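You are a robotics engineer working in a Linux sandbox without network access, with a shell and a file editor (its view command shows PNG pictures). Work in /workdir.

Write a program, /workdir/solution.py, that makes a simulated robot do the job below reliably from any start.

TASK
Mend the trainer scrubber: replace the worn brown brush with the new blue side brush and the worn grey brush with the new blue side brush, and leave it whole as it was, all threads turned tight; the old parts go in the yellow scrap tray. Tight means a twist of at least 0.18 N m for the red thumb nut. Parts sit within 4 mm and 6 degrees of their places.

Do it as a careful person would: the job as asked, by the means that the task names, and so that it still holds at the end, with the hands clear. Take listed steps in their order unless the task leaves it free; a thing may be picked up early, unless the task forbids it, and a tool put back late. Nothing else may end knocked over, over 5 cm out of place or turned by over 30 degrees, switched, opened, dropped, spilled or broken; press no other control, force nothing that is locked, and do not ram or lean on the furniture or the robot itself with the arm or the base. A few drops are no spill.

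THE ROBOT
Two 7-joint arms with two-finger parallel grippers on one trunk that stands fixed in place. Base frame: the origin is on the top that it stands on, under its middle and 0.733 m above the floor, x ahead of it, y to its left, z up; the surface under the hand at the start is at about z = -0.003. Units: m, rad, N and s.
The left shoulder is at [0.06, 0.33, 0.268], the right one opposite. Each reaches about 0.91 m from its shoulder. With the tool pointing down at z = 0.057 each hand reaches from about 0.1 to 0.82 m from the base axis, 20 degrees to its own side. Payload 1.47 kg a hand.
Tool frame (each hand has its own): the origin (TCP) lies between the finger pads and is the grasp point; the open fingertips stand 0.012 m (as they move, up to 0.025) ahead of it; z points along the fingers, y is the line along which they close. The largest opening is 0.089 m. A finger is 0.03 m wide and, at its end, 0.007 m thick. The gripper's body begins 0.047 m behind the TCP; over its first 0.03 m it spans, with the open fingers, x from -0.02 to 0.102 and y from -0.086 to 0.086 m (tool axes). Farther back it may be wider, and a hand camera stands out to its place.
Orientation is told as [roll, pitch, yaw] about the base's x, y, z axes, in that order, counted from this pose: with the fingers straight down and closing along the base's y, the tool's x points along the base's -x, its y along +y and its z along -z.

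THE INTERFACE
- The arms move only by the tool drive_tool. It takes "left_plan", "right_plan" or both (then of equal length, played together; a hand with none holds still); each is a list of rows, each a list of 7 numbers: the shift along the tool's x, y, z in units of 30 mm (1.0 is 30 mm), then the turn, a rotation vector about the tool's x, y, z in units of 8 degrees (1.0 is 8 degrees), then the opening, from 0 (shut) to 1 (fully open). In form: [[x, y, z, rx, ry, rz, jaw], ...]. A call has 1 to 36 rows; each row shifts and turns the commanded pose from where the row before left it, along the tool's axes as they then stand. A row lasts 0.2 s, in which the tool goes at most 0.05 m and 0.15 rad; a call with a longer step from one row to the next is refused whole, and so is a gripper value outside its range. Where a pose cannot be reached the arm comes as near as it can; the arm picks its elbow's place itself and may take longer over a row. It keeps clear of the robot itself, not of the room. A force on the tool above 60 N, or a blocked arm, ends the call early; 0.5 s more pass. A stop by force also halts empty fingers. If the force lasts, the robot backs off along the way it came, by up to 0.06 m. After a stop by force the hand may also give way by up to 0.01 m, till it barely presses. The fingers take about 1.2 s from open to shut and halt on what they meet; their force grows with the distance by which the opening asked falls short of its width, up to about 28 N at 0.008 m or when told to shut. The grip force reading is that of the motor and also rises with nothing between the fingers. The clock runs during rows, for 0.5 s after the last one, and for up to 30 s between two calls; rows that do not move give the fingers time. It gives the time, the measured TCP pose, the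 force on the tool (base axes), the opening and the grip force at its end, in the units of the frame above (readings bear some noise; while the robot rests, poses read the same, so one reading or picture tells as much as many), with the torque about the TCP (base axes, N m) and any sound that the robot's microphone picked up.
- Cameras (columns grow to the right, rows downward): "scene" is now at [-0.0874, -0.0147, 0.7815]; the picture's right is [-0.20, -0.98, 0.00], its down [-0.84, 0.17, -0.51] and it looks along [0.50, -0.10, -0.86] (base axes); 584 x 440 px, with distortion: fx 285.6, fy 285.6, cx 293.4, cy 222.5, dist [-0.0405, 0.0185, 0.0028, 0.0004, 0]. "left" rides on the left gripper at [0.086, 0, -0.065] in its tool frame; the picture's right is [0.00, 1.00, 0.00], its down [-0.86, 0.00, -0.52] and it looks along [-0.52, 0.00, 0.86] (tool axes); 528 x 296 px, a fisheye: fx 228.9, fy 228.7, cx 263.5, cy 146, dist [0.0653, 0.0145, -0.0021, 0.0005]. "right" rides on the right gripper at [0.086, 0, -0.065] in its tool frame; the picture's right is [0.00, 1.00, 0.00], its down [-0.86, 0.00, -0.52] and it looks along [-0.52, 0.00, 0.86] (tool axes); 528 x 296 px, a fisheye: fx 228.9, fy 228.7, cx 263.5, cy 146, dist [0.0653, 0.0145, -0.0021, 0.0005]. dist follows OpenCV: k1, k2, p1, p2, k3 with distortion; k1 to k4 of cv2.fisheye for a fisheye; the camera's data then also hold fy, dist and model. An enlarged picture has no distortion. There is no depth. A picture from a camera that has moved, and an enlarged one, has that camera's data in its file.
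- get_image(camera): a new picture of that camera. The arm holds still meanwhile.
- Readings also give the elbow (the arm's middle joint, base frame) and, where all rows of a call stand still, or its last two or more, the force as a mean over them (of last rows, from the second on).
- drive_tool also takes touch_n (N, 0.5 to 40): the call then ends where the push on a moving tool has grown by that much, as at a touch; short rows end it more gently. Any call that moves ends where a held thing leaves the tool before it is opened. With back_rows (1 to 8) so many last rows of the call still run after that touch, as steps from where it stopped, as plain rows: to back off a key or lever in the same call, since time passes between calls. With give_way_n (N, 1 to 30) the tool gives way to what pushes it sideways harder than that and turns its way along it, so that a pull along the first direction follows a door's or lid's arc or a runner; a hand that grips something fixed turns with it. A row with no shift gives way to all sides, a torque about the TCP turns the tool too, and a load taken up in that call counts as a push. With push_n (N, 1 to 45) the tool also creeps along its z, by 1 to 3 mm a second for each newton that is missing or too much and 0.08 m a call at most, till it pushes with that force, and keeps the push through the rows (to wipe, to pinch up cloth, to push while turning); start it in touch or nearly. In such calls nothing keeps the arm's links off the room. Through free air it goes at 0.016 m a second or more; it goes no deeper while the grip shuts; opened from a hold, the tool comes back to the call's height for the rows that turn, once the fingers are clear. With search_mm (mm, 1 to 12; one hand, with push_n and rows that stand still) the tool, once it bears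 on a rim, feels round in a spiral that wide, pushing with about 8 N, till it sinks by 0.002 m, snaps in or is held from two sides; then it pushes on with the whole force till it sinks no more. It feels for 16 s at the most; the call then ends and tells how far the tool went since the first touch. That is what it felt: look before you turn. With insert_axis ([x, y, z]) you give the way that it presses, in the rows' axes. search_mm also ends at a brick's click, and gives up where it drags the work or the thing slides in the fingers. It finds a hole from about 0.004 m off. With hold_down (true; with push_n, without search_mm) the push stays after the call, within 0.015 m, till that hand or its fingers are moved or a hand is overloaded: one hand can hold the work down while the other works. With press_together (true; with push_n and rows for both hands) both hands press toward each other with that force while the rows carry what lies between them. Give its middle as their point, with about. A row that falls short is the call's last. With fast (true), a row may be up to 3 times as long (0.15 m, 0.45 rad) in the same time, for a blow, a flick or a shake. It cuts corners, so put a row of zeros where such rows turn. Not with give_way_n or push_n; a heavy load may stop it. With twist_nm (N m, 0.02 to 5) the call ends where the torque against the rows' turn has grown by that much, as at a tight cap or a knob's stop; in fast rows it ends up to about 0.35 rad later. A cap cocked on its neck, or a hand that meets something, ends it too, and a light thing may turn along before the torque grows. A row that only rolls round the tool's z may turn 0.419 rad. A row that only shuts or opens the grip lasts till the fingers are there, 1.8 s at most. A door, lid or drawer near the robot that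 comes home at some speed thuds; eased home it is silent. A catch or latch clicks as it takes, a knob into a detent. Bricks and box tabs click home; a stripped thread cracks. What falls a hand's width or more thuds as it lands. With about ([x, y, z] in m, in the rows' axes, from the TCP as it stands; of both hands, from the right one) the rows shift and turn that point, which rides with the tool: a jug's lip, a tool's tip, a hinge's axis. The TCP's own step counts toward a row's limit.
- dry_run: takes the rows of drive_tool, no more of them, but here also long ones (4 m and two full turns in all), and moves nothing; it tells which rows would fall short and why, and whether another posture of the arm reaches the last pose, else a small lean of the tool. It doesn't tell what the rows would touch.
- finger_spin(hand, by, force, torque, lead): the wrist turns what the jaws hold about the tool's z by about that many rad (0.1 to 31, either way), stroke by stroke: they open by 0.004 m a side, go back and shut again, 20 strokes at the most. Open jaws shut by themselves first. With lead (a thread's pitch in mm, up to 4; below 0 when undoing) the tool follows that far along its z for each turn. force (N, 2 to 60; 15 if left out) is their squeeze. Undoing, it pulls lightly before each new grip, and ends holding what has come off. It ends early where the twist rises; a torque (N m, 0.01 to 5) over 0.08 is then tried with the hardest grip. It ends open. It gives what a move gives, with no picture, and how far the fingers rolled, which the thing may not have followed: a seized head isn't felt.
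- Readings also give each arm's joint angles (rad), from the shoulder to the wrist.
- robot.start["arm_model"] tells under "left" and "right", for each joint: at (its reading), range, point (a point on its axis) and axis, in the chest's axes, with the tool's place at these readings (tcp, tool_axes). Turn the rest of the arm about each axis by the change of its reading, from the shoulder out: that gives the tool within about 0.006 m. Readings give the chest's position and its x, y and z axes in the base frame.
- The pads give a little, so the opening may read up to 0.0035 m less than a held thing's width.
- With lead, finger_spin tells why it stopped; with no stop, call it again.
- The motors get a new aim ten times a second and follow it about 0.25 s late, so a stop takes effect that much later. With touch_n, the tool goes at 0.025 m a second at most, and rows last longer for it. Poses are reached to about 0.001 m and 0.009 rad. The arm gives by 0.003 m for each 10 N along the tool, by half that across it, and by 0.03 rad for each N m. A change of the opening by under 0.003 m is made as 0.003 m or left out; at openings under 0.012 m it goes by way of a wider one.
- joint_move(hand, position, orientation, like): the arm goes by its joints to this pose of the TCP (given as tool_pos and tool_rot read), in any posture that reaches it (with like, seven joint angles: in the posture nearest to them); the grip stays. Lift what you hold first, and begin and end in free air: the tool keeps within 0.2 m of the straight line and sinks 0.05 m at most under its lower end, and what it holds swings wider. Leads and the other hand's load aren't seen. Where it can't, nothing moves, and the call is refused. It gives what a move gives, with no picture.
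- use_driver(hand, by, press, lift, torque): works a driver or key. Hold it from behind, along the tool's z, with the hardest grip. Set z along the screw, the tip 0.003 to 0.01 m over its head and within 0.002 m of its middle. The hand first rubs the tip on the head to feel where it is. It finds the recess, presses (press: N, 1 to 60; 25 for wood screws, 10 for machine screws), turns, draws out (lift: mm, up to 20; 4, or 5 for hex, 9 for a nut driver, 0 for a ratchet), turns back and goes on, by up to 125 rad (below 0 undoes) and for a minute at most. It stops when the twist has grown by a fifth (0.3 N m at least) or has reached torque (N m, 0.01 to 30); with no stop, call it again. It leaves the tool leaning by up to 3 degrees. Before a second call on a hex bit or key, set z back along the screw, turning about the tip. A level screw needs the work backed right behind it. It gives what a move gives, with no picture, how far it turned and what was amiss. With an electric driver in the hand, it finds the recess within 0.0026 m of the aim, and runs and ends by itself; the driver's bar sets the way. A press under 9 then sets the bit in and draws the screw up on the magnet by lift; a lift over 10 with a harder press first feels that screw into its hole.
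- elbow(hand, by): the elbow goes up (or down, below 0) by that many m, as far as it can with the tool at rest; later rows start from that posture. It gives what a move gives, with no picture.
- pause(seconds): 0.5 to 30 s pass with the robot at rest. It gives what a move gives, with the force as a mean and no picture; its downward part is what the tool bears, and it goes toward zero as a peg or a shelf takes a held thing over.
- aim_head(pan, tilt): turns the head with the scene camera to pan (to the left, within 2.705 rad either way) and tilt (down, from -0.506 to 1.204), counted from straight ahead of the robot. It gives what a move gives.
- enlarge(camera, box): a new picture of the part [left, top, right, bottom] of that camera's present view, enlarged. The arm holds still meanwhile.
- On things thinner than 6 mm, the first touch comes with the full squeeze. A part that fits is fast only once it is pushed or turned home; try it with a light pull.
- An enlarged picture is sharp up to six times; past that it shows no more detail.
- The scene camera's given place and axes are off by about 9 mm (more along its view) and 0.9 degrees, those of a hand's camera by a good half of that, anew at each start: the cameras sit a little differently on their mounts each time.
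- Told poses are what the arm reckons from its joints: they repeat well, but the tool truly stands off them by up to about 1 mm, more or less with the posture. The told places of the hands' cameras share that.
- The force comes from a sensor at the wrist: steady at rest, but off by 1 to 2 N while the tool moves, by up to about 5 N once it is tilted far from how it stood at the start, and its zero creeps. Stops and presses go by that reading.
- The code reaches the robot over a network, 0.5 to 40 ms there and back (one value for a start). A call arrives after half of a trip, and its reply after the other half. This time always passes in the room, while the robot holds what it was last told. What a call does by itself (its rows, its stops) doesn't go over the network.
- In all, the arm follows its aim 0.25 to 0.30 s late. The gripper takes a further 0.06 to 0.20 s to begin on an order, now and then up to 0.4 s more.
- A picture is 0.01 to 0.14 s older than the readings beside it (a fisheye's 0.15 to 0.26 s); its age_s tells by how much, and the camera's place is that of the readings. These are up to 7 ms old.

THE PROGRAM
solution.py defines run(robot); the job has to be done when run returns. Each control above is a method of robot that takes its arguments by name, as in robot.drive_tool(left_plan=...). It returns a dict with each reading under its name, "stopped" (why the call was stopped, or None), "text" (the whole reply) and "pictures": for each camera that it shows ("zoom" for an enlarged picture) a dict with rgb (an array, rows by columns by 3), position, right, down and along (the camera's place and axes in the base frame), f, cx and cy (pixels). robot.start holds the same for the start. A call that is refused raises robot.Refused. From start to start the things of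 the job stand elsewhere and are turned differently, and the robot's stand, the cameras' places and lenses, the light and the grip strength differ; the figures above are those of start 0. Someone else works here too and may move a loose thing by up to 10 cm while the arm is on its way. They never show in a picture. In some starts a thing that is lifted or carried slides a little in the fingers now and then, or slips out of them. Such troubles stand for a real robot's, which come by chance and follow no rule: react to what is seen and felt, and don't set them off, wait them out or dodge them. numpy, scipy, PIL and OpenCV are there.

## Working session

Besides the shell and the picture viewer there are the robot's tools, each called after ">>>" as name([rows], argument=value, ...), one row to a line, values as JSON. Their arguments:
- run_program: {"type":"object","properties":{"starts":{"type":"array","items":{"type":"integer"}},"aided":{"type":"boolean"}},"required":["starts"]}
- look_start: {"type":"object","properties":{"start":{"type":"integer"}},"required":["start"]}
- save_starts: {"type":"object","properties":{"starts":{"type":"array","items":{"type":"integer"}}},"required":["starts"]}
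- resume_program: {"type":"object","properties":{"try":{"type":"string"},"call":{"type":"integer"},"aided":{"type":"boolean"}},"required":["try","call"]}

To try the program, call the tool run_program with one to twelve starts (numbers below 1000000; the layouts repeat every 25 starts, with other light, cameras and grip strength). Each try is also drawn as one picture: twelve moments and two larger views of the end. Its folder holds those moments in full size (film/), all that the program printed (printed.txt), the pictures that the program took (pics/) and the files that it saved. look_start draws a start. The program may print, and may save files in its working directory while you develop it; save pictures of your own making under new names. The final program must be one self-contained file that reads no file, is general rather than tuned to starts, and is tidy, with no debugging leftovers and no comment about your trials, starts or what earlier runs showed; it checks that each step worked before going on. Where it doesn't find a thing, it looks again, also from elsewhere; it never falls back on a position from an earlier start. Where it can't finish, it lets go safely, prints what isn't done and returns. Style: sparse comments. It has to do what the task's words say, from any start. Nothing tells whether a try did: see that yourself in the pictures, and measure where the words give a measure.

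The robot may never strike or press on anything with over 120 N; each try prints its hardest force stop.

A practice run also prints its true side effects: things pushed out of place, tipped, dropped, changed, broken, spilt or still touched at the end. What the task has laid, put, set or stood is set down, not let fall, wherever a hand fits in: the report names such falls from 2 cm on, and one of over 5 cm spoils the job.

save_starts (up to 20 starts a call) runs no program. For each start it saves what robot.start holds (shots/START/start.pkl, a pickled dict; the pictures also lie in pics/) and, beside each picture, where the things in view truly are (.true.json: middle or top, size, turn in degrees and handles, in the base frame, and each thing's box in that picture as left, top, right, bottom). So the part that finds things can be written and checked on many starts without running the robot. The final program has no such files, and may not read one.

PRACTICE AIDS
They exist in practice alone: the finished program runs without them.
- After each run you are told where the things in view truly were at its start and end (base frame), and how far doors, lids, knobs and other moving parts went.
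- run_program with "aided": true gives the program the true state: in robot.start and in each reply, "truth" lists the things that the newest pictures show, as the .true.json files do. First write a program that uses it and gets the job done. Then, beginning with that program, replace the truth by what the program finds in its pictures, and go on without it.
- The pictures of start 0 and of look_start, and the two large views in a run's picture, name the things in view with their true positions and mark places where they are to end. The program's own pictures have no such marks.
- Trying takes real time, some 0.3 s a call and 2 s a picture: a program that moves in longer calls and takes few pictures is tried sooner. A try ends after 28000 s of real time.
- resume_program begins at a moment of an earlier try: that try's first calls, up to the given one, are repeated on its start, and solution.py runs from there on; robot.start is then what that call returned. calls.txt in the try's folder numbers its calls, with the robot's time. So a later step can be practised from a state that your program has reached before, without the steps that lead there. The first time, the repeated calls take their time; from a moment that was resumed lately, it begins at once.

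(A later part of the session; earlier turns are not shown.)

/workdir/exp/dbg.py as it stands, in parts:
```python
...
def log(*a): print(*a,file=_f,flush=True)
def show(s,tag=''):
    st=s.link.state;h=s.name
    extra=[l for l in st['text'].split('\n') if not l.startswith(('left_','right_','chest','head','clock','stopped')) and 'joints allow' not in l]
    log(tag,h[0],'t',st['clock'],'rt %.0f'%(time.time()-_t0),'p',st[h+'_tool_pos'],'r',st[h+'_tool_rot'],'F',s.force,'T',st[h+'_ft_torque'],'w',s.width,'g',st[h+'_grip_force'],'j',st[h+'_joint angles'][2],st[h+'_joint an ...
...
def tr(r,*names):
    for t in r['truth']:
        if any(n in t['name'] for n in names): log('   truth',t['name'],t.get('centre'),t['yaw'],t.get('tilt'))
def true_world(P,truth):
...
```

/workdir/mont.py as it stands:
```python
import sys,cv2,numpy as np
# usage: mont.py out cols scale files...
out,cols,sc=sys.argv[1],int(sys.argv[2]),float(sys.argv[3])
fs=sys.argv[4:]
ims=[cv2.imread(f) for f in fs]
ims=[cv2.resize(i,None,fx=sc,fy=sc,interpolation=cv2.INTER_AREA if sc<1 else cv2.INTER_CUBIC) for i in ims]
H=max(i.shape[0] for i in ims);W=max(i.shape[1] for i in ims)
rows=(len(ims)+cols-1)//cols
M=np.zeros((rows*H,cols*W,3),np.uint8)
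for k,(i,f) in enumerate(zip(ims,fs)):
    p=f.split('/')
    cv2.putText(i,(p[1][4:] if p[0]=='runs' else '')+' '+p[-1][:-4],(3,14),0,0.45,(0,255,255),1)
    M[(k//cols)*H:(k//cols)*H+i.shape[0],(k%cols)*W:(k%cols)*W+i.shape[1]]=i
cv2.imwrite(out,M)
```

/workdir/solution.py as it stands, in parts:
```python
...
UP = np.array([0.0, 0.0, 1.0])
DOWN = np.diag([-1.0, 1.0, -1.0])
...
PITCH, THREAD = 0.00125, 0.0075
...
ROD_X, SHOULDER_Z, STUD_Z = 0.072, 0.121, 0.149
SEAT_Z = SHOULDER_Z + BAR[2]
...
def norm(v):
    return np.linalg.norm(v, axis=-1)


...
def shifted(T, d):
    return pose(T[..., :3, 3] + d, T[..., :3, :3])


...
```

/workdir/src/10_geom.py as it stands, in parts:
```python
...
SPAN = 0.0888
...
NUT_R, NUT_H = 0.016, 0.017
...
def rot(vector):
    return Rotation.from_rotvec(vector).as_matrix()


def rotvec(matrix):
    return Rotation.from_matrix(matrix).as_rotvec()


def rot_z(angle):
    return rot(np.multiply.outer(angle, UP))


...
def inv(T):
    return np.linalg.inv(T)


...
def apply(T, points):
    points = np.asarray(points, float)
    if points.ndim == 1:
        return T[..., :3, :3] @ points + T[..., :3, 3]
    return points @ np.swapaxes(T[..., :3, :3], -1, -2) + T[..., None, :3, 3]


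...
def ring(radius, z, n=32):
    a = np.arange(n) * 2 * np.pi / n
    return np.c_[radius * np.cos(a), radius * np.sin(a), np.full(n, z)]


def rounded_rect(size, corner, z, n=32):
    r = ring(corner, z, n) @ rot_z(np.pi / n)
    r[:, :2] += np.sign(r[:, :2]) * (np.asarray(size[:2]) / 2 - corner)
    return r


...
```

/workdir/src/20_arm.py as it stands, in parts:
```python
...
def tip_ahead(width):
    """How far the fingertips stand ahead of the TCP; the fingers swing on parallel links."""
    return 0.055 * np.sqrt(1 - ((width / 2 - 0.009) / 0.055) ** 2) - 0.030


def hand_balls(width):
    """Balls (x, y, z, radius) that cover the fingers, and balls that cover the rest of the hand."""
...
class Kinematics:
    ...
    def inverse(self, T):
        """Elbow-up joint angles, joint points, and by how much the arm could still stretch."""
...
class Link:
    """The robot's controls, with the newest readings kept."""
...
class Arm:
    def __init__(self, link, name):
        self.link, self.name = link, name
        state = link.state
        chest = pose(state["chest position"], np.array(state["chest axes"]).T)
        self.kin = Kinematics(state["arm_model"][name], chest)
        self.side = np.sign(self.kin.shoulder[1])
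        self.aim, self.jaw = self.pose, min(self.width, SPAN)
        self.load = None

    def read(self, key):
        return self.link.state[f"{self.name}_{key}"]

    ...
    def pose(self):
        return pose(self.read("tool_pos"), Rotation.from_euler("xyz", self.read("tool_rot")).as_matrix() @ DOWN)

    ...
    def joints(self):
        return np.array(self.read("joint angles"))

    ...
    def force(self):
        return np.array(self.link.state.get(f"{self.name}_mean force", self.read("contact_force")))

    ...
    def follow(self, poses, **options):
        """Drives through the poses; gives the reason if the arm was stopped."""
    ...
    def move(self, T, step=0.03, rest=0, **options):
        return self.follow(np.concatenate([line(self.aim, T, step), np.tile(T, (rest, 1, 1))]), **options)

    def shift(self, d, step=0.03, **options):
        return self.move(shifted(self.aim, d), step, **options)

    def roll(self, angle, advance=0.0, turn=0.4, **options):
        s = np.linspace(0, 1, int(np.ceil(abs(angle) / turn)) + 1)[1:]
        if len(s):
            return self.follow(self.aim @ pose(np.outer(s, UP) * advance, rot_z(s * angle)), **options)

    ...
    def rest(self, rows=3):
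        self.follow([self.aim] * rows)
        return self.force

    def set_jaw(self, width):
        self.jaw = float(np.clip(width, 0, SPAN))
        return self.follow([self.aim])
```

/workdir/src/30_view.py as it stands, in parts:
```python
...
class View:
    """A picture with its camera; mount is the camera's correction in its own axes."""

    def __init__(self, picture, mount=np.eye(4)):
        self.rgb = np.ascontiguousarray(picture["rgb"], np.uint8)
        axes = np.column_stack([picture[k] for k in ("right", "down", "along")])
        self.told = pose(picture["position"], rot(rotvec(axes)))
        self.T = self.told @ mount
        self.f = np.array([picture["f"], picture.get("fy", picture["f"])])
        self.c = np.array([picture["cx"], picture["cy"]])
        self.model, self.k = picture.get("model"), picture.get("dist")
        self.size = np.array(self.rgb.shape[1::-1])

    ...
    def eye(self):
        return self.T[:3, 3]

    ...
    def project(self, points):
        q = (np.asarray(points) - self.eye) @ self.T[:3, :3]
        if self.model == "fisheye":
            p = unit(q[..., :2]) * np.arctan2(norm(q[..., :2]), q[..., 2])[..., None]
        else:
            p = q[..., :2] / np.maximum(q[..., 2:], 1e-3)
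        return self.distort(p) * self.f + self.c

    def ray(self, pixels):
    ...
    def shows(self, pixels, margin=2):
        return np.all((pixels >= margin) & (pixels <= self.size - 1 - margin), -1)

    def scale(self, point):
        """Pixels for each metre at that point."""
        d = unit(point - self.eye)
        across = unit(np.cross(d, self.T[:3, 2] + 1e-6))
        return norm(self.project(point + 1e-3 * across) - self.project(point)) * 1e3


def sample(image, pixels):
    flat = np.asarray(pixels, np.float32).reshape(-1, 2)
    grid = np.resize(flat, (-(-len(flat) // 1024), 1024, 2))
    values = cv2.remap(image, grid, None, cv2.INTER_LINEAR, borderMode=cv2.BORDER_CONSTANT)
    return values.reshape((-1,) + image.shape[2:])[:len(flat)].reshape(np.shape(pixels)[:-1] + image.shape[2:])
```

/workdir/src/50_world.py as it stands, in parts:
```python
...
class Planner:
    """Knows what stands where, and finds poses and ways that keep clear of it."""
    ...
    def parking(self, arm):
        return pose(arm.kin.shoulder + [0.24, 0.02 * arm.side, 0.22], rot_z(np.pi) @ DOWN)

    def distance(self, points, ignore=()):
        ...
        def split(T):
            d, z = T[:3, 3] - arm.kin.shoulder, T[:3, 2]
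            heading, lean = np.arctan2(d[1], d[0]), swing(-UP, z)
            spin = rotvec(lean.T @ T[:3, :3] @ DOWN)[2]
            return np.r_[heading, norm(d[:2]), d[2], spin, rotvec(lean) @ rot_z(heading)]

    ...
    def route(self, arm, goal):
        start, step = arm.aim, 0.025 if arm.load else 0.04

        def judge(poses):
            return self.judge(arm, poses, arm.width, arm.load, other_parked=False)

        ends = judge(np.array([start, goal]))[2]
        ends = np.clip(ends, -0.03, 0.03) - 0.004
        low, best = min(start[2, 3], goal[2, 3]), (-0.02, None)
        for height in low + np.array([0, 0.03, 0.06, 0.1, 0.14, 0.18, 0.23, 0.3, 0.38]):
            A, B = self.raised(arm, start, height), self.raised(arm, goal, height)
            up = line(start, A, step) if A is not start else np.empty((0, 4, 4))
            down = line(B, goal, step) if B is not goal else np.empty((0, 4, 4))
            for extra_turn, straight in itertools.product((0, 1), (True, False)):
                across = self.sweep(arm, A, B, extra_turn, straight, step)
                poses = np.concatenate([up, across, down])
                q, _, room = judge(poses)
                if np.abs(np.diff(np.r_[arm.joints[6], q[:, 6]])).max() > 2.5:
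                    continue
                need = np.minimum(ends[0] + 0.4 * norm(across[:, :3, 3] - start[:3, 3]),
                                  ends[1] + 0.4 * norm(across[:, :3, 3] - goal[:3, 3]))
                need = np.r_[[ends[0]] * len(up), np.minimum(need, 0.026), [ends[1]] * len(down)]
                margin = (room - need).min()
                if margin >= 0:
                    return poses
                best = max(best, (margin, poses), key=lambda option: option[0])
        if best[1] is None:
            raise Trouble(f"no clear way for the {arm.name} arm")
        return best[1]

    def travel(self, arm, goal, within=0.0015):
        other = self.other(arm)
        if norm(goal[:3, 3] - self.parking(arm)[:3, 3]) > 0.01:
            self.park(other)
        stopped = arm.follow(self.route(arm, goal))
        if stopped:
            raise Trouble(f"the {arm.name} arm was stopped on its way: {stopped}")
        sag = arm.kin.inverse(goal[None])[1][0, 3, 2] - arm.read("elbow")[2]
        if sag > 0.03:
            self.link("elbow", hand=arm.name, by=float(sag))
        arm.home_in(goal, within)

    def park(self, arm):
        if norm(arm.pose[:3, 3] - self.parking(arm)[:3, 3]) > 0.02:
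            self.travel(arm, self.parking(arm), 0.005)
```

```bash
cd /workdir; ls runs; for d in $(ls -d runs/* | tail -4); do tail -1 $d/log.txt; done; cat $d/log.txt
```

```text
002_start1
004_start19
005_start19
006_start19
008_start19
009_start0
009_start12
009_start4
009_start5
end r t 51.5 rt 38 p [0.4847, -0.0014, 0.2397] r [-0.221, -0.274, -0.51] F [ 0.1 -0.3  0. ] T [0.08, 0.05, -0.01] w 0.0888 g 0.1 j 0.377 -1.642  
stereo r t 6.1 rt 5 p [0.2898, -0.1695, 0.5301] r [-0.004, -0.002, -0.199] F [0.1 0.1 0.2] T [-0.01, 0.03, 0.01] w 0.0889 g 0.0 j 0.033 -2.349  
cal l t 30.9 rt 23 p [0.4512, 0.0823, 0.2408] r [-0.222, -0.276, -1.739] F [ 0.3 -0.2 -0.2] T [0.02, 0.05, -0.02] w 0.0888 g 0.1 j 0.161 1.684  
park l t 10.8 rt 9 p [0.3008, 0.35, 0.4882] r [0.005, 0.003, 3.138] F [ 0.3  0.  -0.2] T [0.0, 0.04, 0.0] w 0.0888 g 0.0 j 0.021 -0.108  
stereo l t 3.3 rt 2 p [0.3802, 0.17, 0.5297] r [-0.002, 0.003, 0.202] F [ 0.1 -0.3  0. ] T [0.04, 0.01, 0.0] w 0.0888 g 0.0 j -0.216 -2.436  
stereo r t 3.3 rt 2 p [0.3806, -0.1695, 0.5301] r [-0.006, -0.003, -0.202] F [-0.1 -0.1  0.1] T [0.01, -0.02, 0.0] w 0.0888 g 0.0 j 0.803 3.058  
stereo l t 4.5 rt 4 p [0.3297, 0.245, 0.5295] r [-0.003, 0.003, 0.202] F [ 0.2  0.  -0.2] T [0.0, 0.04, -0.01] w 0.0888 g 0.1 j -0.236 -2.496  
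stereo r t 4.5 rt 4 p [0.3296, -0.2449, 0.5301] r [0.004, -0.002, -0.201] F [-0.2  0.1  0.2] T [-0.02, -0.03, 0.0] w 0.0888 g 0.0 j 0.581 2.714  
stereo l t 5.8 rt 6 p [0.29, 0.1697, 0.5297] r [0.0, 0.002, 0.202] F [ 0.  -0.3  0.2] T [0.05, 0.0, 0.0] w 0.0888 g 0.1 j -0.077 -2.285  
stereo r t 5.8 rt 6 p [0.2892, -0.1696, 0.5302] r [-0.002, -0.003, -0.2] F [-0.1 -0.2  0.1] T [0.02, -0.02, 0.0] w 0.0888 g 0.0 j 0.475 2.791  
park l t 10.8 rt 9 p [0.3008, 0.35, 0.4882] r [0.005, 0.003, 3.138] F [ 0.3  0.  -0.2] T [0.0, 0.04, 0.0] w 0.0888 g 0.0 j 0.021 -0.108  
```

```bash
cd /workdir; cut -c1-200 runs/009_start4/log.txt | tail -7; cut -c1-200 runs/009_start12/log.txt; python3 - <<'E'
import pickle,os
for s in range(25):
    if not os.path.exists(f'shots/{s}/start.pkl'): continue
    d=pickle.load(open(f'shots/{s}/start.pkl','rb'))
    print(s,*[(d[h+'_tool_rot'][2],[round(d[h+'_joint angles'][i],1) for i in (0,2,4,6)],[round(x,2) for x in d[h+'_elbow']]) for h in ('left','right')],d['head pan, tilt'])
E
python3 mont.py pics/m.png 3 1 shots/4/pics/000_scene.png $(ls runs/009_start4/film/* | tail -2)
```

```text
chest axes: [[1.0, 0.0, 0.0], [0.0, 1.0, 0.0], [0.0, 0.0, 1.0]]
head pan, tilt: [0.0, 0.998]
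cal l t 19.3 rt 14 p [0.427, 0.0613, 0.3056] r [-0.002, -0.004, 2.506] F [ 0.   0.  -0.1] T [-0.02, 0.0, -0.01] w 0.0888 g 0.1 j 0.312 -0.023  
cal l t 22.9 rt 17 p [0.4086, 0.076, 0.222] r [-0.317, -0.145, 0.529] F [0.4 0.3 0.3] T [-0.03, 0.07, -0.03] w 0.0888 g 0.1 j 0.073 -2.039  
cal l t 25.6 rt 19 p [0.4108, 0.0205, 0.2789] r [-0.217, -0.279, 1.838] F [ 0.  -0.2  0.2] T [0.01, -0.01, 0.0] w 0.0888 g 0.2 j 0.426 -0.358  
cal l t 28.3 rt 21 p [0.4321, 0.0581, 0.2157] r [-0.064, -0.077, -3.066] F [ 0.  -0.2 -0.2] T [0.03, 0.0, 0.0] w 0.0888 g 0.1 j 0.283 0.717  
cal l t 30.9 rt 23 p [0.4512, 0.0823, 0.2408] r [-0.222, -0.276, -1.739] F [ 0.3 -0.2 -0.2] T [0.02, 0.05, -0.02] w 0.0888 g 0.1 j 0.161 1.684  
stereo l t 3.7 rt 2 p [0.3796, 0.1693, 0.5304] r [0.002, -0.002, 0.197] F [0.3 0.1 0.3] T [-0.02, 0.05, -0.01] w 0.0889 g 0.0 j 0.782 3.032  
stereo r t 3.7 rt 2 p [0.3798, -0.17, 0.53] r [-0.002, 0.0, -0.199] F [0.2 0.  0.2] T [0.0, 0.03, 0.0] w 0.0889 g 0.0 j -0.068 -2.466  
stereo l t 4.9 rt 4 p [0.3295, 0.2448, 0.5303] r [-0.005, -0.003, 0.197] F [ 0.1  0.1 -0.2] T [-0.03, 0.03, 0.0] w 0.0889 g 0.0 j 0.585 2.723  
stereo r t 4.9 rt 4 p [0.3301, -0.2449, 0.53] r [0.0, 0.0, -0.199] F [0.1 0.1 0. ] T [-0.01, 0.01, 0.0] w 0.0889 g 0.1 j -0.126 -2.564  
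stereo l t 6.1 rt 5 p [0.2895, 0.1697, 0.5303] r [0.002, -0.004, 0.199] F [ 0.2  0.2 -0.1] T [-0.04, 0.04, 0.0] w 0.0889 g 0.1 j 0.482 2.801  
stereo r t 6.1 rt 5 p [0.2898, -0.1695, 0.5301] r [-0.004, -0.002, -0.199] F [0.1 0.1 0.2] T [-0.01, 0.03, 0.01] w 0.0889 g 0.0 j 0.033 -2.349  
0 (0.0, [0.9, -0.2, -0.1, -2.5], [0.05, 0.37, 0.56]) (0.002, [1.2, -0.5, -0.3, -2.4], [0.03, -0.47, 0.53]) [-0.199, 1.033]
1 (0.0, [1.0, -0.3, -0.1, -2.5], [0.03, 0.41, 0.55]) (0.002, [1.1, -0.4, -0.2, -2.4], [0.04, -0.42, 0.55]) [-0.03, 1.035]
2 (0.0, [1.1, -0.4, -0.2, -2.4], [0.05, 0.4, 0.56]) (0.0, [1.2, -0.5, -0.3, -2.4], [0.03, -0.47, 0.53]) [0.065, 0.984]
3 (0.003, [0.9, -0.2, -0.1, -2.5], [0.03, 0.39, 0.56]) (0.0, [0.9, -0.3, -0.2, -2.5], [0.0, -0.43, 0.54]) [-0.143, 1.033]
4 (0.0, [1.0, -0.4, -0.2, -2.5], [0.01, 0.44, 0.54]) (-0.002, [-1.1, 2.0, -1.0, -2.5], [0.21, -0.52, 0.45]) [-0.065, 0.799]
5 (0.002, [1.0, 0.0, 0.0, -2.2], [0.08, 0.3, 0.56]) (0.002, [-1.0, 0.5, 0.2, 2.6], [0.05, -0.26, 0.56]) [-0.527, 1.089]
6 (0.002, [1.0, -0.3, -0.1, -2.4], [0.05, 0.37, 0.56]) (0.0, [1.2, -0.5, -0.3, -2.4], [0.03, -0.46, 0.54]) [-0.215, 1.037]
7 (-0.002, [1.2, -0.5, -0.2, -2.4], [0.05, 0.42, 0.55]) (0.0, [1.4, -0.9, -0.6, -2.6], [0.06, -0.51, 0.5]) [0.065, 0.998]
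8 (0.0, [0.7, 0.2, -0.0, -2.2], [0.12, 0.27, 0.55]) (0.0, [-0.9, 0.4, 0.2, 2.5], [-0.02, -0.2, 0.52]) [-0.398, 1.052]
9 (0.0, [1.1, -0.4, -0.2, -2.4], [0.04, 0.42, 0.55]) (-0.002, [1.0, -0.3, -0.1, -2.5], [0.05, -0.37, 0.56]) [-0.201, 1.068]
10 (0.0, [1.0, -0.4, -0.2, -2.4], [0.02, 0.43, 0.54]) (0.0, [1.1, -0.4, -0.2, -2.4], [0.04, -0.42, 0.55]) [0.117, 0.991]
11 (0.0, [0.9, -0.2, -0.1, -2.5], [0.05, 0.35, 0.57]) (-0.003, [1.2, -0.5, -0.2, -2.4], [0.04, -0.45, 0.54]) [-0.01, 0.918]
12 (0.0, [-1.2, 0.6, 0.2, 2.5], [0.07, 0.26, 0.56]) (0.0, [0.7, 0.1, 0.0, -2.4], [0.1, -0.29, 0.56]) [0.12, 1.061]
13 (0.0, [1.2, -0.5, -0.2, -2.4], [0.04, 0.43, 0.55]) (0.0, [0.8, -0.1, -0.0, -2.5], [0.05, -0.34, 0.56]) [0.175, 0.93]
14 (0.0, [0.8, -0.2, -0.1, -2.5], [0.02, 0.4, 0.56]) (0.0, [1.2, -0.5, -0.2, -2.4], [0.03, -0.45, 0.54]) [0.058, 1.018]
15 (0.002, [1.1, -0.4, -0.2, -2.4], [0.04, 0.42, 0.55]) (0.0, [1.0, -0.3, -0.1, -2.4], [0.04, -0.4, 0.56]) [0.145, 0.965]
16 (-0.002, [0.9, -0.3, -0.1, -2.5], [0.05, 0.37, 0.56]) (0.0, [1.0, -0.6, -0.5, -2.5], [-0.02, -0.53, 0.47]) [0.0, 0.927]
17 (0.0, [0.8, 0.1, -0.0, -2.3], [0.11, 0.27, 0.56]) (0.0, [-1.0, 0.5, 0.2, 2.6], [0.02, -0.23, 0.54]) [-0.318, 1.063]
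18 (0.0, [1.1, -0.4, -0.2, -2.4], [0.03, 0.43, 0.54]) (-0.002, [1.1, -0.4, -0.2, -2.4], [0.03, -0.43, 0.55]) [-0.061, 0.939]
19 (0.002, [0.9, -0.5, -0.4, -2.6], [-0.04, 0.5, 0.49]) (0.0, [0.6, 0.1, 0.0, -2.4], [0.09, -0.3, 0.56]) [0.124, 1.016]
20 (0.0, [0.8, -0.3, -0.1, -2.6], [-0.01, 0.43, 0.54]) (0.0, [0.8, -0.1, -0.0, -2.5], [0.05, -0.35, 0.56]) [0.197, 1.007]
21 (0.002, [0.9, -0.3, -0.1, -2.5], [0.04, 0.38, 0.56]) (0.0, [1.1, -0.4, -0.2, -2.4], [0.04, -0.43, 0.55]) [-0.124, 0.935]
22 (0.0, [-1.0, 0.6, 0.3, 2.7], [0.02, 0.23, 0.54]) (-0.002, [0.7, 0.1, 0.0, -2.3], [0.04, -0.34, 0.56]) [0.168, 1.061]
24 (0.002, [0.7, -0.1, -0.1, -2.5], [0.02, 0.37, 0.56]) (-0.002, [1.9, -1.4, -0.6, -2.7], [0.16, -0.46, 0.52]) [-0.157, 0.949]
```

View /workdir/pics/m.png

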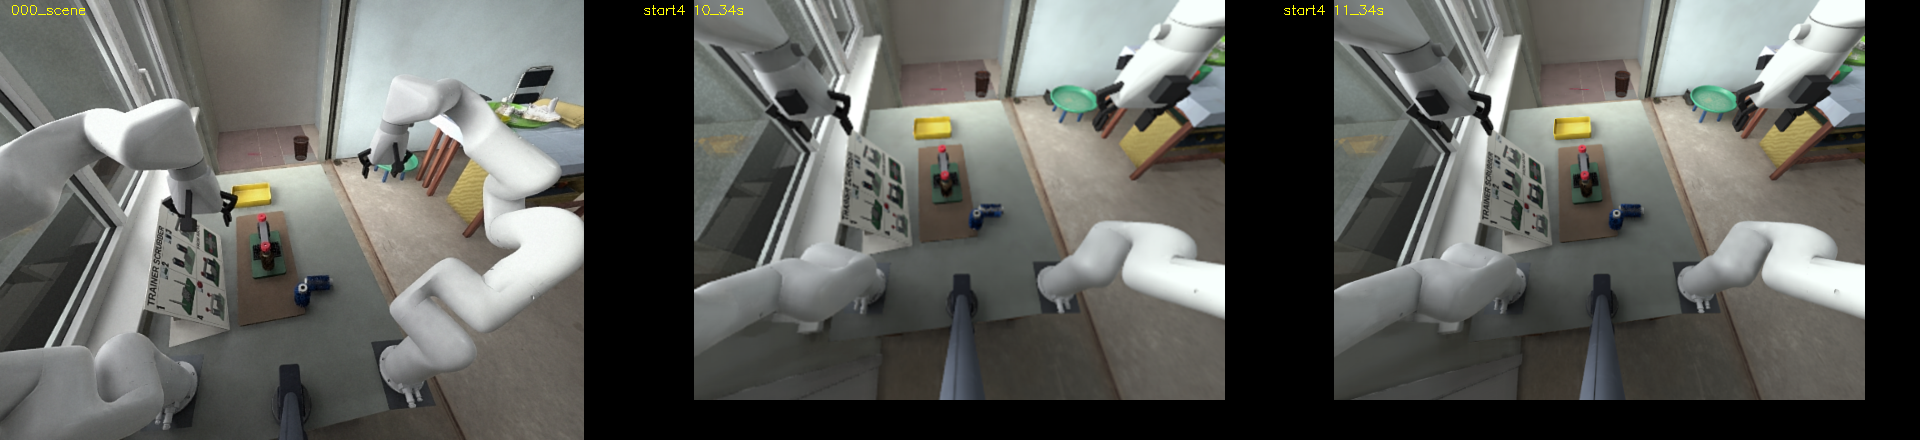

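```bash
cd /workdir; cat > util.py <<'E'
import json,glob,pickle,time,os,sys
def load_src(g,upto='99'):
    exec(compile(''.join(open(f).read() for f in sorted(glob.glob('/workdir/src/*.py')) if os.path.basename(f)[:2]<=upto),'src','exec'),g)
    g['np'].set_printoptions(precision=4,suppress=True,linewidth=170)
def pic(f):
    import cv2,numpy as np
    d=json.load(open(f[:-4]+'.json')); d['rgb']=cv2.imread(f)[...,::-1].copy()
    return d
def truth(s):
    th={}
    for c in ['scene','left','right']:
        for t in json.load(open(f'/workdir/shots/{s%25}/pics/000_{c}.true.json'))['things']:
            th[(t['name'],tuple(t.get('centre',t.get('top'))))]=t
    return list(th.values())
E
cat > src/35_stereo.py <<'E'
def stereo_points(views, finger_pixels):
    """Points in the room, by a depth sweep over pictures from one hand at three places."""
    first = views[0]
    pixels = np.stack(np.meshgrid(*map(np.arange, first.size)), -1)
    rays = first.ray(pixels).astype(np.float32)
    usable = (rays @ first.T[:3, 2] > np.cos(1.02)).astype(np.uint8)
    for x, y, r in finger_pixels:
        cv2.circle(usable, (int(x), int(y)), int(r) + 8, 0, -1)
    usable = cv2.erode(usable, np.ones((9, 9)), borderValue=0)

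    def mean(image):
        return cv2.blur(image, (9, 9))

    greys = [np.log(cv2.GaussianBlur(v.rgb.mean(2).astype(np.float32), (0, 0), 0.7) + 20) - 4.5 for v in views]
    level = mean(greys[0])
    spread = np.sqrt(np.maximum(mean(greys[0] ** 2) - level ** 2, 1e-6))
    depths = 1 / np.linspace(0.7, 4.2, 72)
    scores = []
    for depth in depths:
        score = np.ones(usable.shape, np.float32)
        for view, grey in zip(views[1:], greys[1:]):
            at = cv2.resize(view.project(first.eye + cv2.resize(rays, None, fx=0.25, fy=0.25) * depth),
                            tuple(first.size)).astype(np.float32)
            moved = cv2.remap(grey, at, None, cv2.INTER_LINEAR)
            m = mean(moved)
            match = (mean(moved * greys[0]) - m * level) / (spread * np.sqrt(np.maximum(mean(moved ** 2) - m * m, 1e-4)))
            score = np.minimum(score, match * cv2.remap(usable, at, None, cv2.INTER_NEAREST))
        scores.append(score)
    scores = np.array(scores)
    best, top = scores.argmax(0), scores.max(0)
    rival = np.where(np.abs(np.arange(len(depths))[:, None, None] - best) > 4, scores, -1).max(0)
    sure = (usable > 0) & (top > 0.88) & (top - rival > 0.12) & (spread > 0.035)
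    return (first.eye + rays * depths[best][..., None])[sure]


def solid(points):
    """Thins the points out and drops the strays."""
    cells, count = np.unique(np.round(points / 0.012).astype(int), axis=0, return_counts=True)
    points = cells[count >= 2] * 0.012
    if not len(points):
        return points
    return points[cKDTree(points).query_ball_point(points, 0.04, return_length=True) >= 14]


E
cat > t_st.py <<'E'
from util import *
load_src(globals())
out=[]
for s in (0,4,5,12):
    d=f'runs/009_start{s}/pics/'
    top=np.zeros((450,450,3),np.uint8); A=[]
    for h in ('left','right'):
        vs=[View(pic(f)) for f in sorted(glob.glob(d+f'*_{h}.png'))[1:4]]
        v=vs[0]; T=v.T@inv(pose([0.086,0,-0.065],rot(rotvec(np.array([[0,1,0],[-.857,0,-.515],[-.515,0,.857]]).T))))
        b=np.vstack(hand_balls(SPAN)); b=b[(b[:,0]<0.03)&(b[:,2]>-0.09)]; c=apply(T,b[:,:3])
        fp=[(*v.project(p),r*v.scale(p)) for p,r in zip(c,b[:,3])]
        t=time.time(); P=stereo_points(vs,fp); print(len(P),time.time()-t); A.append(P)
    P=np.vstack(A); P=solid(P[P[:,2]>0.045]); print(len(P))
    px=lambda p:(int(225-p[1]*300),int(400-p[0]*300))
    for p in P[np.argsort(P[:,2])]:
        cv2.circle(top,px(p),2,cv2.applyColorMap(np.uint8([[min(255,p[2]/0.4*255)]]),cv2.COLORMAP_JET)[0,0].tolist(),-1)
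    for t in truth(s):
        c=t.get('centre',t.get('top')); q=apply(pose(c,rot_z(np.radians(t['yaw']))),rounded_rect(t['size'],0,0,4))
        cv2.polylines(top,[np.array([px(p) for p in q])],True,(255,255,255),1)
    out.append(top)
cv2.imwrite('pics/m.png',np.hstack(out))
E
python3 t_st.py
```

```text
7347 1.2332584857940674
20392 0.8784146308898926
1843
10700 0.9682042598724365
17633 0.7858147621154785
1062
32687 0.9616818428039551
27574 0.938694953918457
2718
25100 0.9677565097808838
23663 1.0126464366912842
2828
```

View /workdir/pics/m.png

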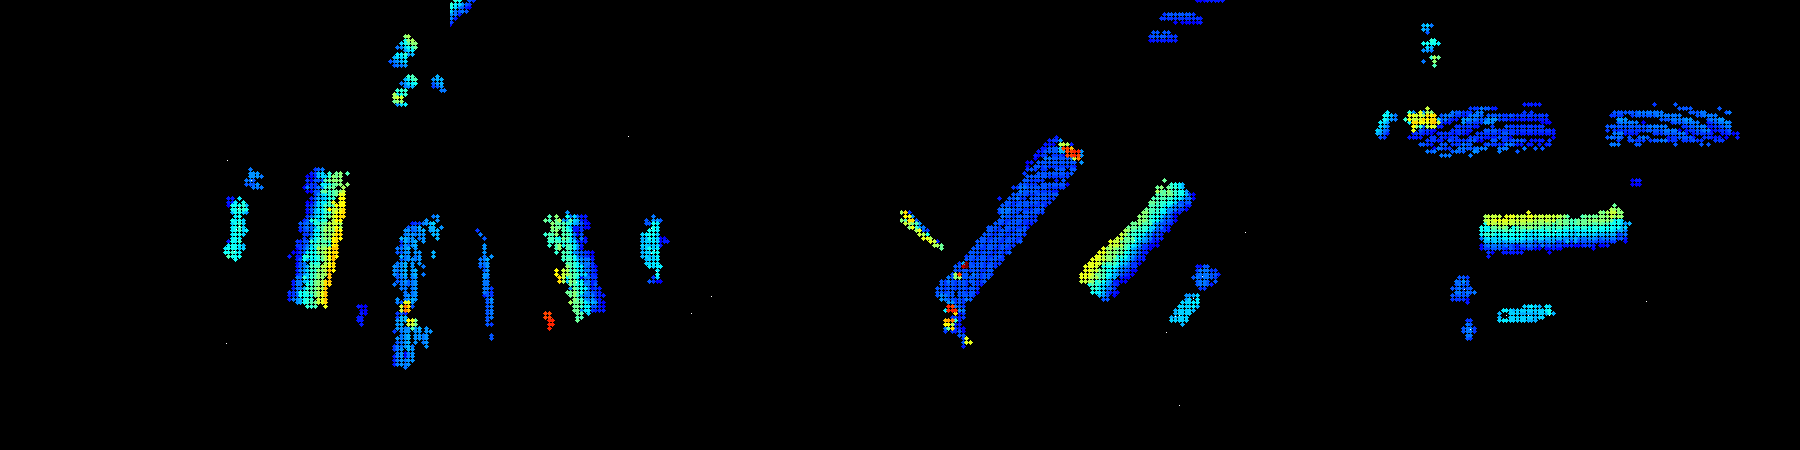

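```bash
cd /workdir; cat > src/40_colour.py <<'E'
def tint(view, colour):
    """How strongly each pixel has that colour; 1 is just enough."""
    r, g, b = cv2.split(cv2.GaussianBlur(view.rgb, (0, 0), 0.8).astype(np.float32) * view.gain.astype(np.float32))
    total = r + g + b + 25
    if colour == "red":
        return np.minimum(r - 2 * g + b, 2 * (r - b)) / total / 0.12
    if colour == "blue":
        return np.minimum(b - r, 2 * (b - g)) / total / 0.14
    if colour == "green":
        return np.minimum(g - r, 3 * (g - b)) / total / 0.05
    return np.minimum(np.minimum(r, g) - b, 6 * g - 4 * r) / total / 0.16


def blobs(view, colour, least=12):
    """The convex outlines of the patches of that colour, the largest first."""
    score = tint(view, colour)
    mask = (score > 1).astype(np.uint8)
    if colour == "red" and view.model is None:
        kernel = np.ones((5, 5), np.uint8)
        seeds = 2 * cv2.erode(mask, kernel) + cv2.erode((score < 0.7).astype(np.uint8), kernel)
        mask = (cv2.watershed(view.rgb, seeds.astype(np.int32)) == 2).astype(np.uint8)
    if colour == "blue":
        mask = cv2.morphologyEx(mask, cv2.MORPH_CLOSE, np.ones((3, 3) if view.model else (7, 7), np.uint8))
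    contours = cv2.findContours(mask, cv2.RETR_EXTERNAL, cv2.CHAIN_APPROX_NONE)[0]
    contours = sorted((c for c in contours if cv2.contourArea(c) >= least), key=cv2.contourArea, reverse=True)
    return [cv2.convexHull(c)[:, 0].astype(float) for c in contours]


COMPASS = ring(1, 0, 36)[:, :2]


def extent(pixels):
    return (pixels @ COMPASS.T).max(0)


def middle(hull):
    return (hull.min(0) + hull.max(0)) / 2


def outline_gaps(view, hull, points):
    """By how many pixels the seen outline stands out beyond that of the model, all round."""
    whole = view.shows(hull[(hull @ COMPASS.T).argmax(0)])
    gaps = extent(hull) + 0.5 - extent(view.project(points))
    return np.where(whole, gaps, np.maximum(gaps, 0))


E
python3 - <<'E'
s=open('/workdir/src/30_view.py').read()
s=s.replace("def __init__(self, picture, mount=np.eye(4)):","def __init__(self, picture, mount=np.eye(4), gain=np.ones(3)):").replace('self.rgb = np.ascontiguousarray(picture["rgb"], np.uint8)','self.rgb, self.gain = np.ascontiguousarray(picture["rgb"], np.uint8), gain')
open('/workdir/src/30_view.py','w').write(s)
E
cat > t_cal.py <<'E'
from util import *
load_src(globals())
NUT=np.vstack([ring(NUT_R,-NUT_H/2,48),ring(NUT_R,NUT_H/2,48)])
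ims=[]
for f in sys.argv[1:]:
  D=pickle.load(open(f+'/data.pkl','rb'))
  for h in ('left','right'):
    obs=[(tuple(c),View(p)) for c,p,T in D['cal'][h] if not isinstance(c,str)]
    keys=sorted({c for c,_ in obs}); H=[blobs(v,'red')[0] for _,v in obs]
    def res(x):
        M=pose(x[:3],rot(x[3:6])); r=[x[:3]/0.005,x[3:6]/0.01]
        for (c,v),hl in zip(obs,H):
            k=keys.index(c); v.T=v.told@M; p=np.array(c)+x[7+3*k:10+3*k]
            r.append((outline_gaps(v,hl,NUT+p)/v.scale(p)-x[6])/0.0002)
        return np.concatenate(r)
    s=least_squares(res,np.zeros(7+3*len(keys)),x_scale=1e-3,loss='soft_l1')
    print(f[-8:],h,'mm',s.x[:3]*1e3,'deg',np.degrees(s.x[3:6]),'bias',s.x[6]*1e3,'nuts',s.x[7:]*1e3,'rms',np.sqrt((s.fun[6:].reshape(-1,36)**2).mean(1))*0.2)
    for (c,v),hl in zip(obs,H):
        im=v.rgb[...,::-1].copy(); cv2.polylines(im,[hl.astype(np.int32)],True,(0,255,0),1); ims.append(cv2.resize(im,(280,280),interpolation=cv2.INTER_AREA))
ims=ims[:12]+[ims[0]*0]*(12-len(ims))
cv2.imwrite('pics/m.png',np.vstack([np.hstack(ims[:6]),np.hstack(ims[6:])]))
E
python3 t_cal.py runs/009_start0
```

```text
9_start0 left mm [5.0248 4.5878 1.0839] deg [ 0.4105 -0.0977  0.1835] bias -0.1979941482527423 nuts [0.2713 0.1165 0.2429] rms [0.5445 0.2364 0.7772 2.1545 0.5339]
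9_start0 right mm [-0.0284  4.2795 10.1771] deg [ 0.3063  1.0098 -0.2301] bias -0.3040055580324247 nuts [-1.1682 -0.5171  1.9115] rms [0.1783 0.516  1.6544 0.4048 0.7411]
```

View /workdir/pics/m.png

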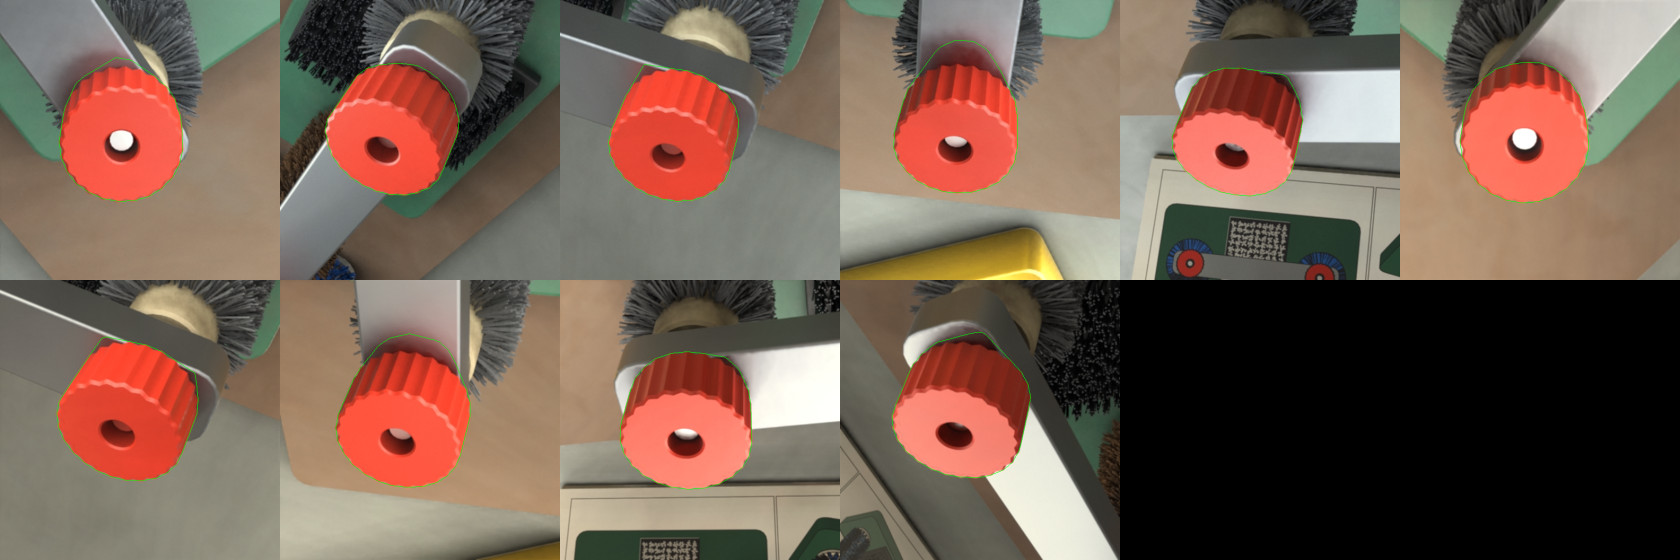

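```bash
cd /workdir; python3 - <<'E'
s=open('/workdir/src/40_colour.py').read()
s=s.replace('''        seeds = 2 * cv2.erode(mask, kernel) + cv2.erode((score < 0.7).astype(np.uint8), kernel)
''','''        # The bar mirrors the nut, more faintly.
        strongest = cv2.dilate(cv2.blur(score, (9, 9)), np.ones((81, 81), np.uint8))
        inside = mask & (score > np.minimum(0.7 * strongest, 3))
        seeds = 2 * cv2.erode(inside, kernel) + cv2.erode((score < 0.7).astype(np.uint8), kernel)
''')
open('/workdir/src/40_colour.py','w').write(s)
s=open('t_cal.py').read()
s=s.replace("NUT=np.vstack([ring(NUT_R,-NUT_H/2,48),ring(NUT_R,NUT_H/2,48)])","CH=float(os.environ.get('CH',0.001));NUT=np.vstack([ring(NUT_R-a,s*(NUT_H/2-CH+a),48) for s in (-1,1) for a in (0,CH)])")
open('t_cal.py','w').write(s)
E
for c in 0.0005 0.001 0.0015; do CH=$c python3 t_cal.py runs/009_start0; done
```

```text
9_start0 left mm [5.4219 4.9198 2.9087] deg [ 0.757  -0.196   0.1382] bias -0.28172525849709096 nuts [ 0.2728 -0.0034 -0.3408] rms [0.1449 0.1772 0.1247 1.7358 0.5105]
9_start0 right mm [-19.4333   8.5238   6.8054] deg [  0.2453   7.9394 -10.8164] bias -0.25972455188146704 nuts [-1.6619 -0.3001  7.2905] rms [0.1838 0.3439 0.9253 0.3502 0.9555]
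9_start0 left mm [5.0669 5.3914 4.3591] deg [ 0.9676 -0.0811 -0.0294] bias -0.23682800283693606 nuts [ 0.2845 -0.0183 -0.3515] rms [0.1271 0.1386 0.1481 1.7656 0.5519]
9_start0 right mm [-24.7441   9.7942   7.9591] deg [  0.3013  10.023  -14.1784] bias -0.13806503498386138 nuts [-1.5873 -0.4051  7.3716] rms [0.1446 0.3081 0.9296 0.2796 1.0179]
9_start0 left mm [4.643  6.4661 6.4623] deg [ 1.3384  0.032  -0.1424] bias -0.26123999904060446 nuts [ 0.3016 -0.0184 -0.1276] rms [0.1277 0.1811 0.2367 1.749  0.5992]
9_start0 right mm [-24.8244  10.4441   9.2875] deg [  0.531   10.1678 -14.4249] bias -0.0921047523598628 nuts [-1.5328 -0.4202  7.4065] rms [0.1523 0.2737 0.9609 0.3058 1.0752]
```

```bash
cd /workdir; python3 - <<'E'
s=open('src/50_world.py').read()
s=s.replace('''                if np.abs(np.diff(np.r_[arm.joints[6], q[:, 6]])).max() > 2.5:
                    continue
''','''                wrist = np.abs(np.unwrap(np.r_[arm.joints[6], q[:, 6]]))
                if wrist[-1] > np.pi or wrist.max() > max(3.0, wrist[:2].max() + 0.1):
                    continue
''')
s=s.replace('''        return pose(arm.kin.shoulder + [0.24, 0.02 * arm.side, 0.22], rot_z(np.pi) @ DOWN)
''','''        turn = rot_z(arm.rest_heading)
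        return pose(arm.kin.shoulder + turn @ [0.37, 0, 0.2], turn @ rot_z(np.pi) @ DOWN)
''')
s=s.replace('''        sag = arm.kin.inverse(goal[None])[1][0, 3, 2] - arm.read("elbow")[2]
        if sag > 0.03:
            self.link("elbow", hand=arm.name, by=float(sag))
''','''        sag = arm.kin.inverse(goal[None])[1][0, 3] - arm.read("elbow")
        if norm(sag) > 0.07 and sag[2] > 0.005:
            self.link("elbow", hand=arm.name, by=float(sag[2] + 0.02))
''')
open('src/50_world.py','w').write(s)
s=open('src/20_arm.py').read()
s=s.replace("        self.load = None\n","        self.load, self.rest_heading = None, 0.0\n")
open('src/20_arm.py','w').write(s)
s=open('src/30_view.py').read()
s=s.replace('''def sample(image, pixels):''','''class Camera:
    def __init__(self, link, name, arm=None):
        self.link, self.name, self.arm = link, name, arm
        self.mount, self.calibrated = np.eye(4), False
        self.picture = link.state["pictures"][name]
        self.balance(self.picture)
        if arm:
            self.on_tool = inv(arm.pose) @ View(self.picture).told

    def balance(self, picture):
        """Takes the commonest hue, that of the grey table and walls, for neutral."""
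        rgb = cv2.blur(np.asarray(picture["rgb"], np.float32), (5, 5))[::3, ::3].reshape(-1, 3)
        rgb = np.log(rgb[(rgb.min(1) > 35) & (rgb.max(1) < 240)])
        chroma = rgb - rgb.mean(1, keepdims=True)
        cast = np.median(chroma, 0)
        for _ in range(8):
            cast = np.average(chroma, 0, np.exp(-(norm(chroma - cast) / 0.07) ** 2) + 1e-9)
        self.gain = np.exp(-cast)

    def expect(self, T=None):
        """The camera's geometry as it stands, or with the tool at T."""
        view = View(self.picture, self.mount, self.gain)
        if self.arm:
            view.T = (self.arm.pose if T is None else T) @ self.on_tool @ self.mount
        return view

    def wide(self):
        self.picture = self.link("get_image", camera=self.name)["pictures"][self.name]
        return View(self.picture, self.mount, self.gain)

    def zoom(self, point, radius):
        view = self.expect()
        half = np.minimum(max(radius * view.scale(point), 24), view.size / 2)
        centre = np.clip(view.project(point), half, view.size - half)
        box = np.r_[centre - half, centre + half].round().astype(int).tolist()
        return View(self.link("enlarge", camera=self.name, box=box)["pictures"]["zoom"], self.mount, self.gain)


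def sample(image, pixels):''')
open('src/30_view.py','w').write(s)
E
cat > exp/e5.py <<'E'
def run(robot):
    L=Link(robot); P=Planner(L); true_world(P,robot.start['truth'])
    a,b=P.arms; cam=Camera(L,'left',a); sc=Camera(L,'scene')
    P.park(b)
    base=[t for t in P.things if t.kind=='base'][0]
    bar=[t for t in P.things if t.kind=='bar'][0]
    nuts=sorted([t for t in P.things if t.kind=='nut'],key=lambda t:-t.at[1])
    worn=sorted([t for t in P.things if t.kind=='worn'],key=lambda t:-t.at[1])
    new=[t for t in P.things if t.kind=='new']
    zb=base.at[2]; studs=[n.at*[1,1,0]+UP*zb for n in nuts]
    def Y(p,y): return pose(p,rot_z(y)@DOWN)
    def truth(*n): r=L('get_image',camera='left'); tr(r,*n); return r
    def down(d):
        f=a.rest(); s=a.shift(-UP*d,0.002,touch_n=3); show(a,'down')
    for i,n in enumerate(nuts):
        G=Y(studs[i]+UP*(SEAT_Z+0.003+tip_ahead(0.032)),0.3)
        a.jaw=0.05; P.travel(a,shifted(G,UP*0.03),0.0005); show(a,'hover'); log(a.read('elbow'))
        a.roll(a.joints[6]+2.5); a.move(G,0.005,touch_n=4)
        for k in range(9):
            a.set_jaw(0); a.roll(-5.5,-5.5/2/np.pi*PITCH); show(a,'stroke')
            if k>=5:
                a.shift(UP*0.002,rest=2)
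                if a.force[2]>-2: break
                a.shift(-UP*0.002)
            a.set_jaw(0.041); a.roll(5.5)
        a.shift(UP*0.03); a.load=(n,pose([0,0,0.019],DOWN))
        p=np.array([0.31+0.08*i,-0.02,zb]); P.travel(a,Y(p+UP*0.04,1.57)); down(0.02); a.set_jaw(0.05); a.load=None; n.T=pose(p+UP*NUT_H/2)
        a.shift(UP*0.05); cam.zoom(n.at,0.035); truth('nut','base')
    yaw=rotvec(bar.T[:3,:3])[2]+np.pi; barT=bar.T.copy()
    G=Y(bar.at+UP*0.014,yaw); P.travel(a,shifted(G,UP*0.09),0.0005); cam.zoom(bar.at,0.11)
    for s in studs: cam.zoom(s+UP*0.14,0.025)
    a.move(G,0.005,touch_n=4); f=a.rest(); a.set_jaw(0); show(a,'bar'); a.shift(UP*0.04,0.004,touch_n=6); show(a,'lift'); log('weight',a.rest()-f)
    truth('bar','base'); cam.zoom(apply(a.pose,[0.072,0,0.007]),0.025); cam.zoom(apply(a.pose,[-0.072,0,0.007]),0.025)
    a.load=(bar,inv(G)@bar.T)
    p=np.array([0.36,-0.075,zb]); P.travel(a,Y(p+UP*0.04,3.1)); down(0.03); a.set_jaw(0.05); bar.T=a.pose@a.load[1]; a.load=None; Gb=a.pose; a.shift(UP*0.1); truth('bar'); cam.zoom(bar.at,0.11)
    for i,n in enumerate(worn):
        G=Y(n.at+UP*0.035,1.57); a.jaw=0.08; P.travel(a,shifted(G,UP*0.08),0.0005); cam.zoom(n.at+UP*0.05,0.04)
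        a.move(G,0.005,touch_n=4); f=a.rest(); a.set_jaw(0); show(a,'worn'); a.shift(UP*0.145,0.005,touch_n=8); show(a,'lift'); log('weight',a.rest()-f)
        truth('worn','base'); sc.zoom(a.pose[:3,3]-UP*0.07,0.1)
        a.load=(n,inv(G)@n.T); p=np.array([0.31+0.08*i,-0.239,0.004]); P.travel(a,Y(p+UP*0.1,3.1)); down(0.03); a.set_jaw(0.07); n.T=a.pose@a.load[1]; a.load=None; a.shift(UP*0.07); truth('worn')
    P.travel(a,Y(studs[0]+UP*0.24,1.57)); cam.zoom(studs[0]+UP*0.13,0.03); cam.zoom(studs[1]+UP*0.13,0.03); r=truth('base')
    for i,n in enumerate(new):
        G=Y(n.at+UP*0.035,3.1); a.jaw=0.085; P.travel(a,shifted(G,UP*0.08),0.0005); cam.zoom(n.at+UP*0.05,0.025); cam.zoom(n.at,0.07)
        a.move(G,0.005,touch_n=4); f=a.rest(); a.set_jaw(0); show(a,'new'); a.shift(UP*0.03,0.005,touch_n=8); log('weight',a.rest()-f); truth('blue')
        a.load=(n,inv(G)@n.T); P.travel(a,Y(studs[i]+UP*(STUD_Z+0.0855+0.01),1.57+np.pi*(1-i)),0.0005); show(a,'over'); truth('blue')
        a.shift(-UP*0.15,0.004,touch_n=5); show(a,'ins')
        for k in range(3):
            if a.pose[2,3]<zb+0.018+0.0855+0.003: break
            a.follow([a.aim]*3,push_n=6,search_mm=5); show(a,'search')
            a.shift(-UP*0.15,0.004,touch_n=5); show(a,'ins')
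        a.set_jaw(0.075); n.T=a.pose@a.load[1]; a.load=None; a.shift(UP*0.09); truth('blue','base'); cam.zoom(studs[i]+UP*0.13,0.04)
    a.jaw=0.05; P.travel(a,shifted(Gb,UP*0.03),0.0005); a.move(shifted(Gb,UP*0.001),0.005,touch_n=4); a.set_jaw(0); a.load=(bar,inv(a.pose)@bar.T); a.shift(UP*0.03)
    P.travel(a,Y(barT[:3,3]+UP*0.055,yaw),0.0005); truth('bar'); a.shift(-UP*0.05,0.003,touch_n=4); show(a,'bar ins')
    if a.pose[2,3]>barT[2,3]+0.022:
        a.follow([a.aim]*3,push_n=6,search_mm=4); show(a,'search'); a.shift(-UP*0.05,0.003,touch_n=4); show(a,'bar ins')
    a.set_jaw(0.05); bar.T=barT; a.load=None; a.shift(UP*0.05); truth('bar','base')
    for i,n in enumerate(nuts):
        G=Y(n.at+UP*0.0185,1.57); P.travel(a,shifted(G,UP*0.03),0.0005); a.move(G,0.005,touch_n=4); a.set_jaw(0); a.load=(n,inv(G)@n.T); a.shift(UP*0.03)
        P.travel(a,Y(studs[i]+UP*(STUD_Z+0.027+0.008),5.0),0.0005); a.shift(-UP*0.02,0.002,touch_n=3); show(a,'nut on')
        if a.pose[2,3]>zb+STUD_Z+0.025: a.follow([a.aim]*3,push_n=6,search_mm=4); show(a,'search')
        a.shift(-UP*0.0005)
        for k in range(7):
            a.roll(5,5/2/np.pi*PITCH,twist_nm=0.2); show(a,'stroke'); a.set_jaw(0.041); a.roll(-5); a.set_jaw(0)
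        truth('nut')
        for k in range(3):
            L('finger_spin',hand='left',by=8,lead=1.25,force=20,torque=0.25+0.1*i); a.aim=a.pose; a.jaw=a.width; show(a,'spin'); truth('nut')
        a.load=None; n.T=pose(studs[i]+UP*0.145); a.shift(UP*0.04)
E
cat src/{10,20,30,50}*.py exp/dbg.py exp/e5.py > solution.py
```

```text
(no output)
```

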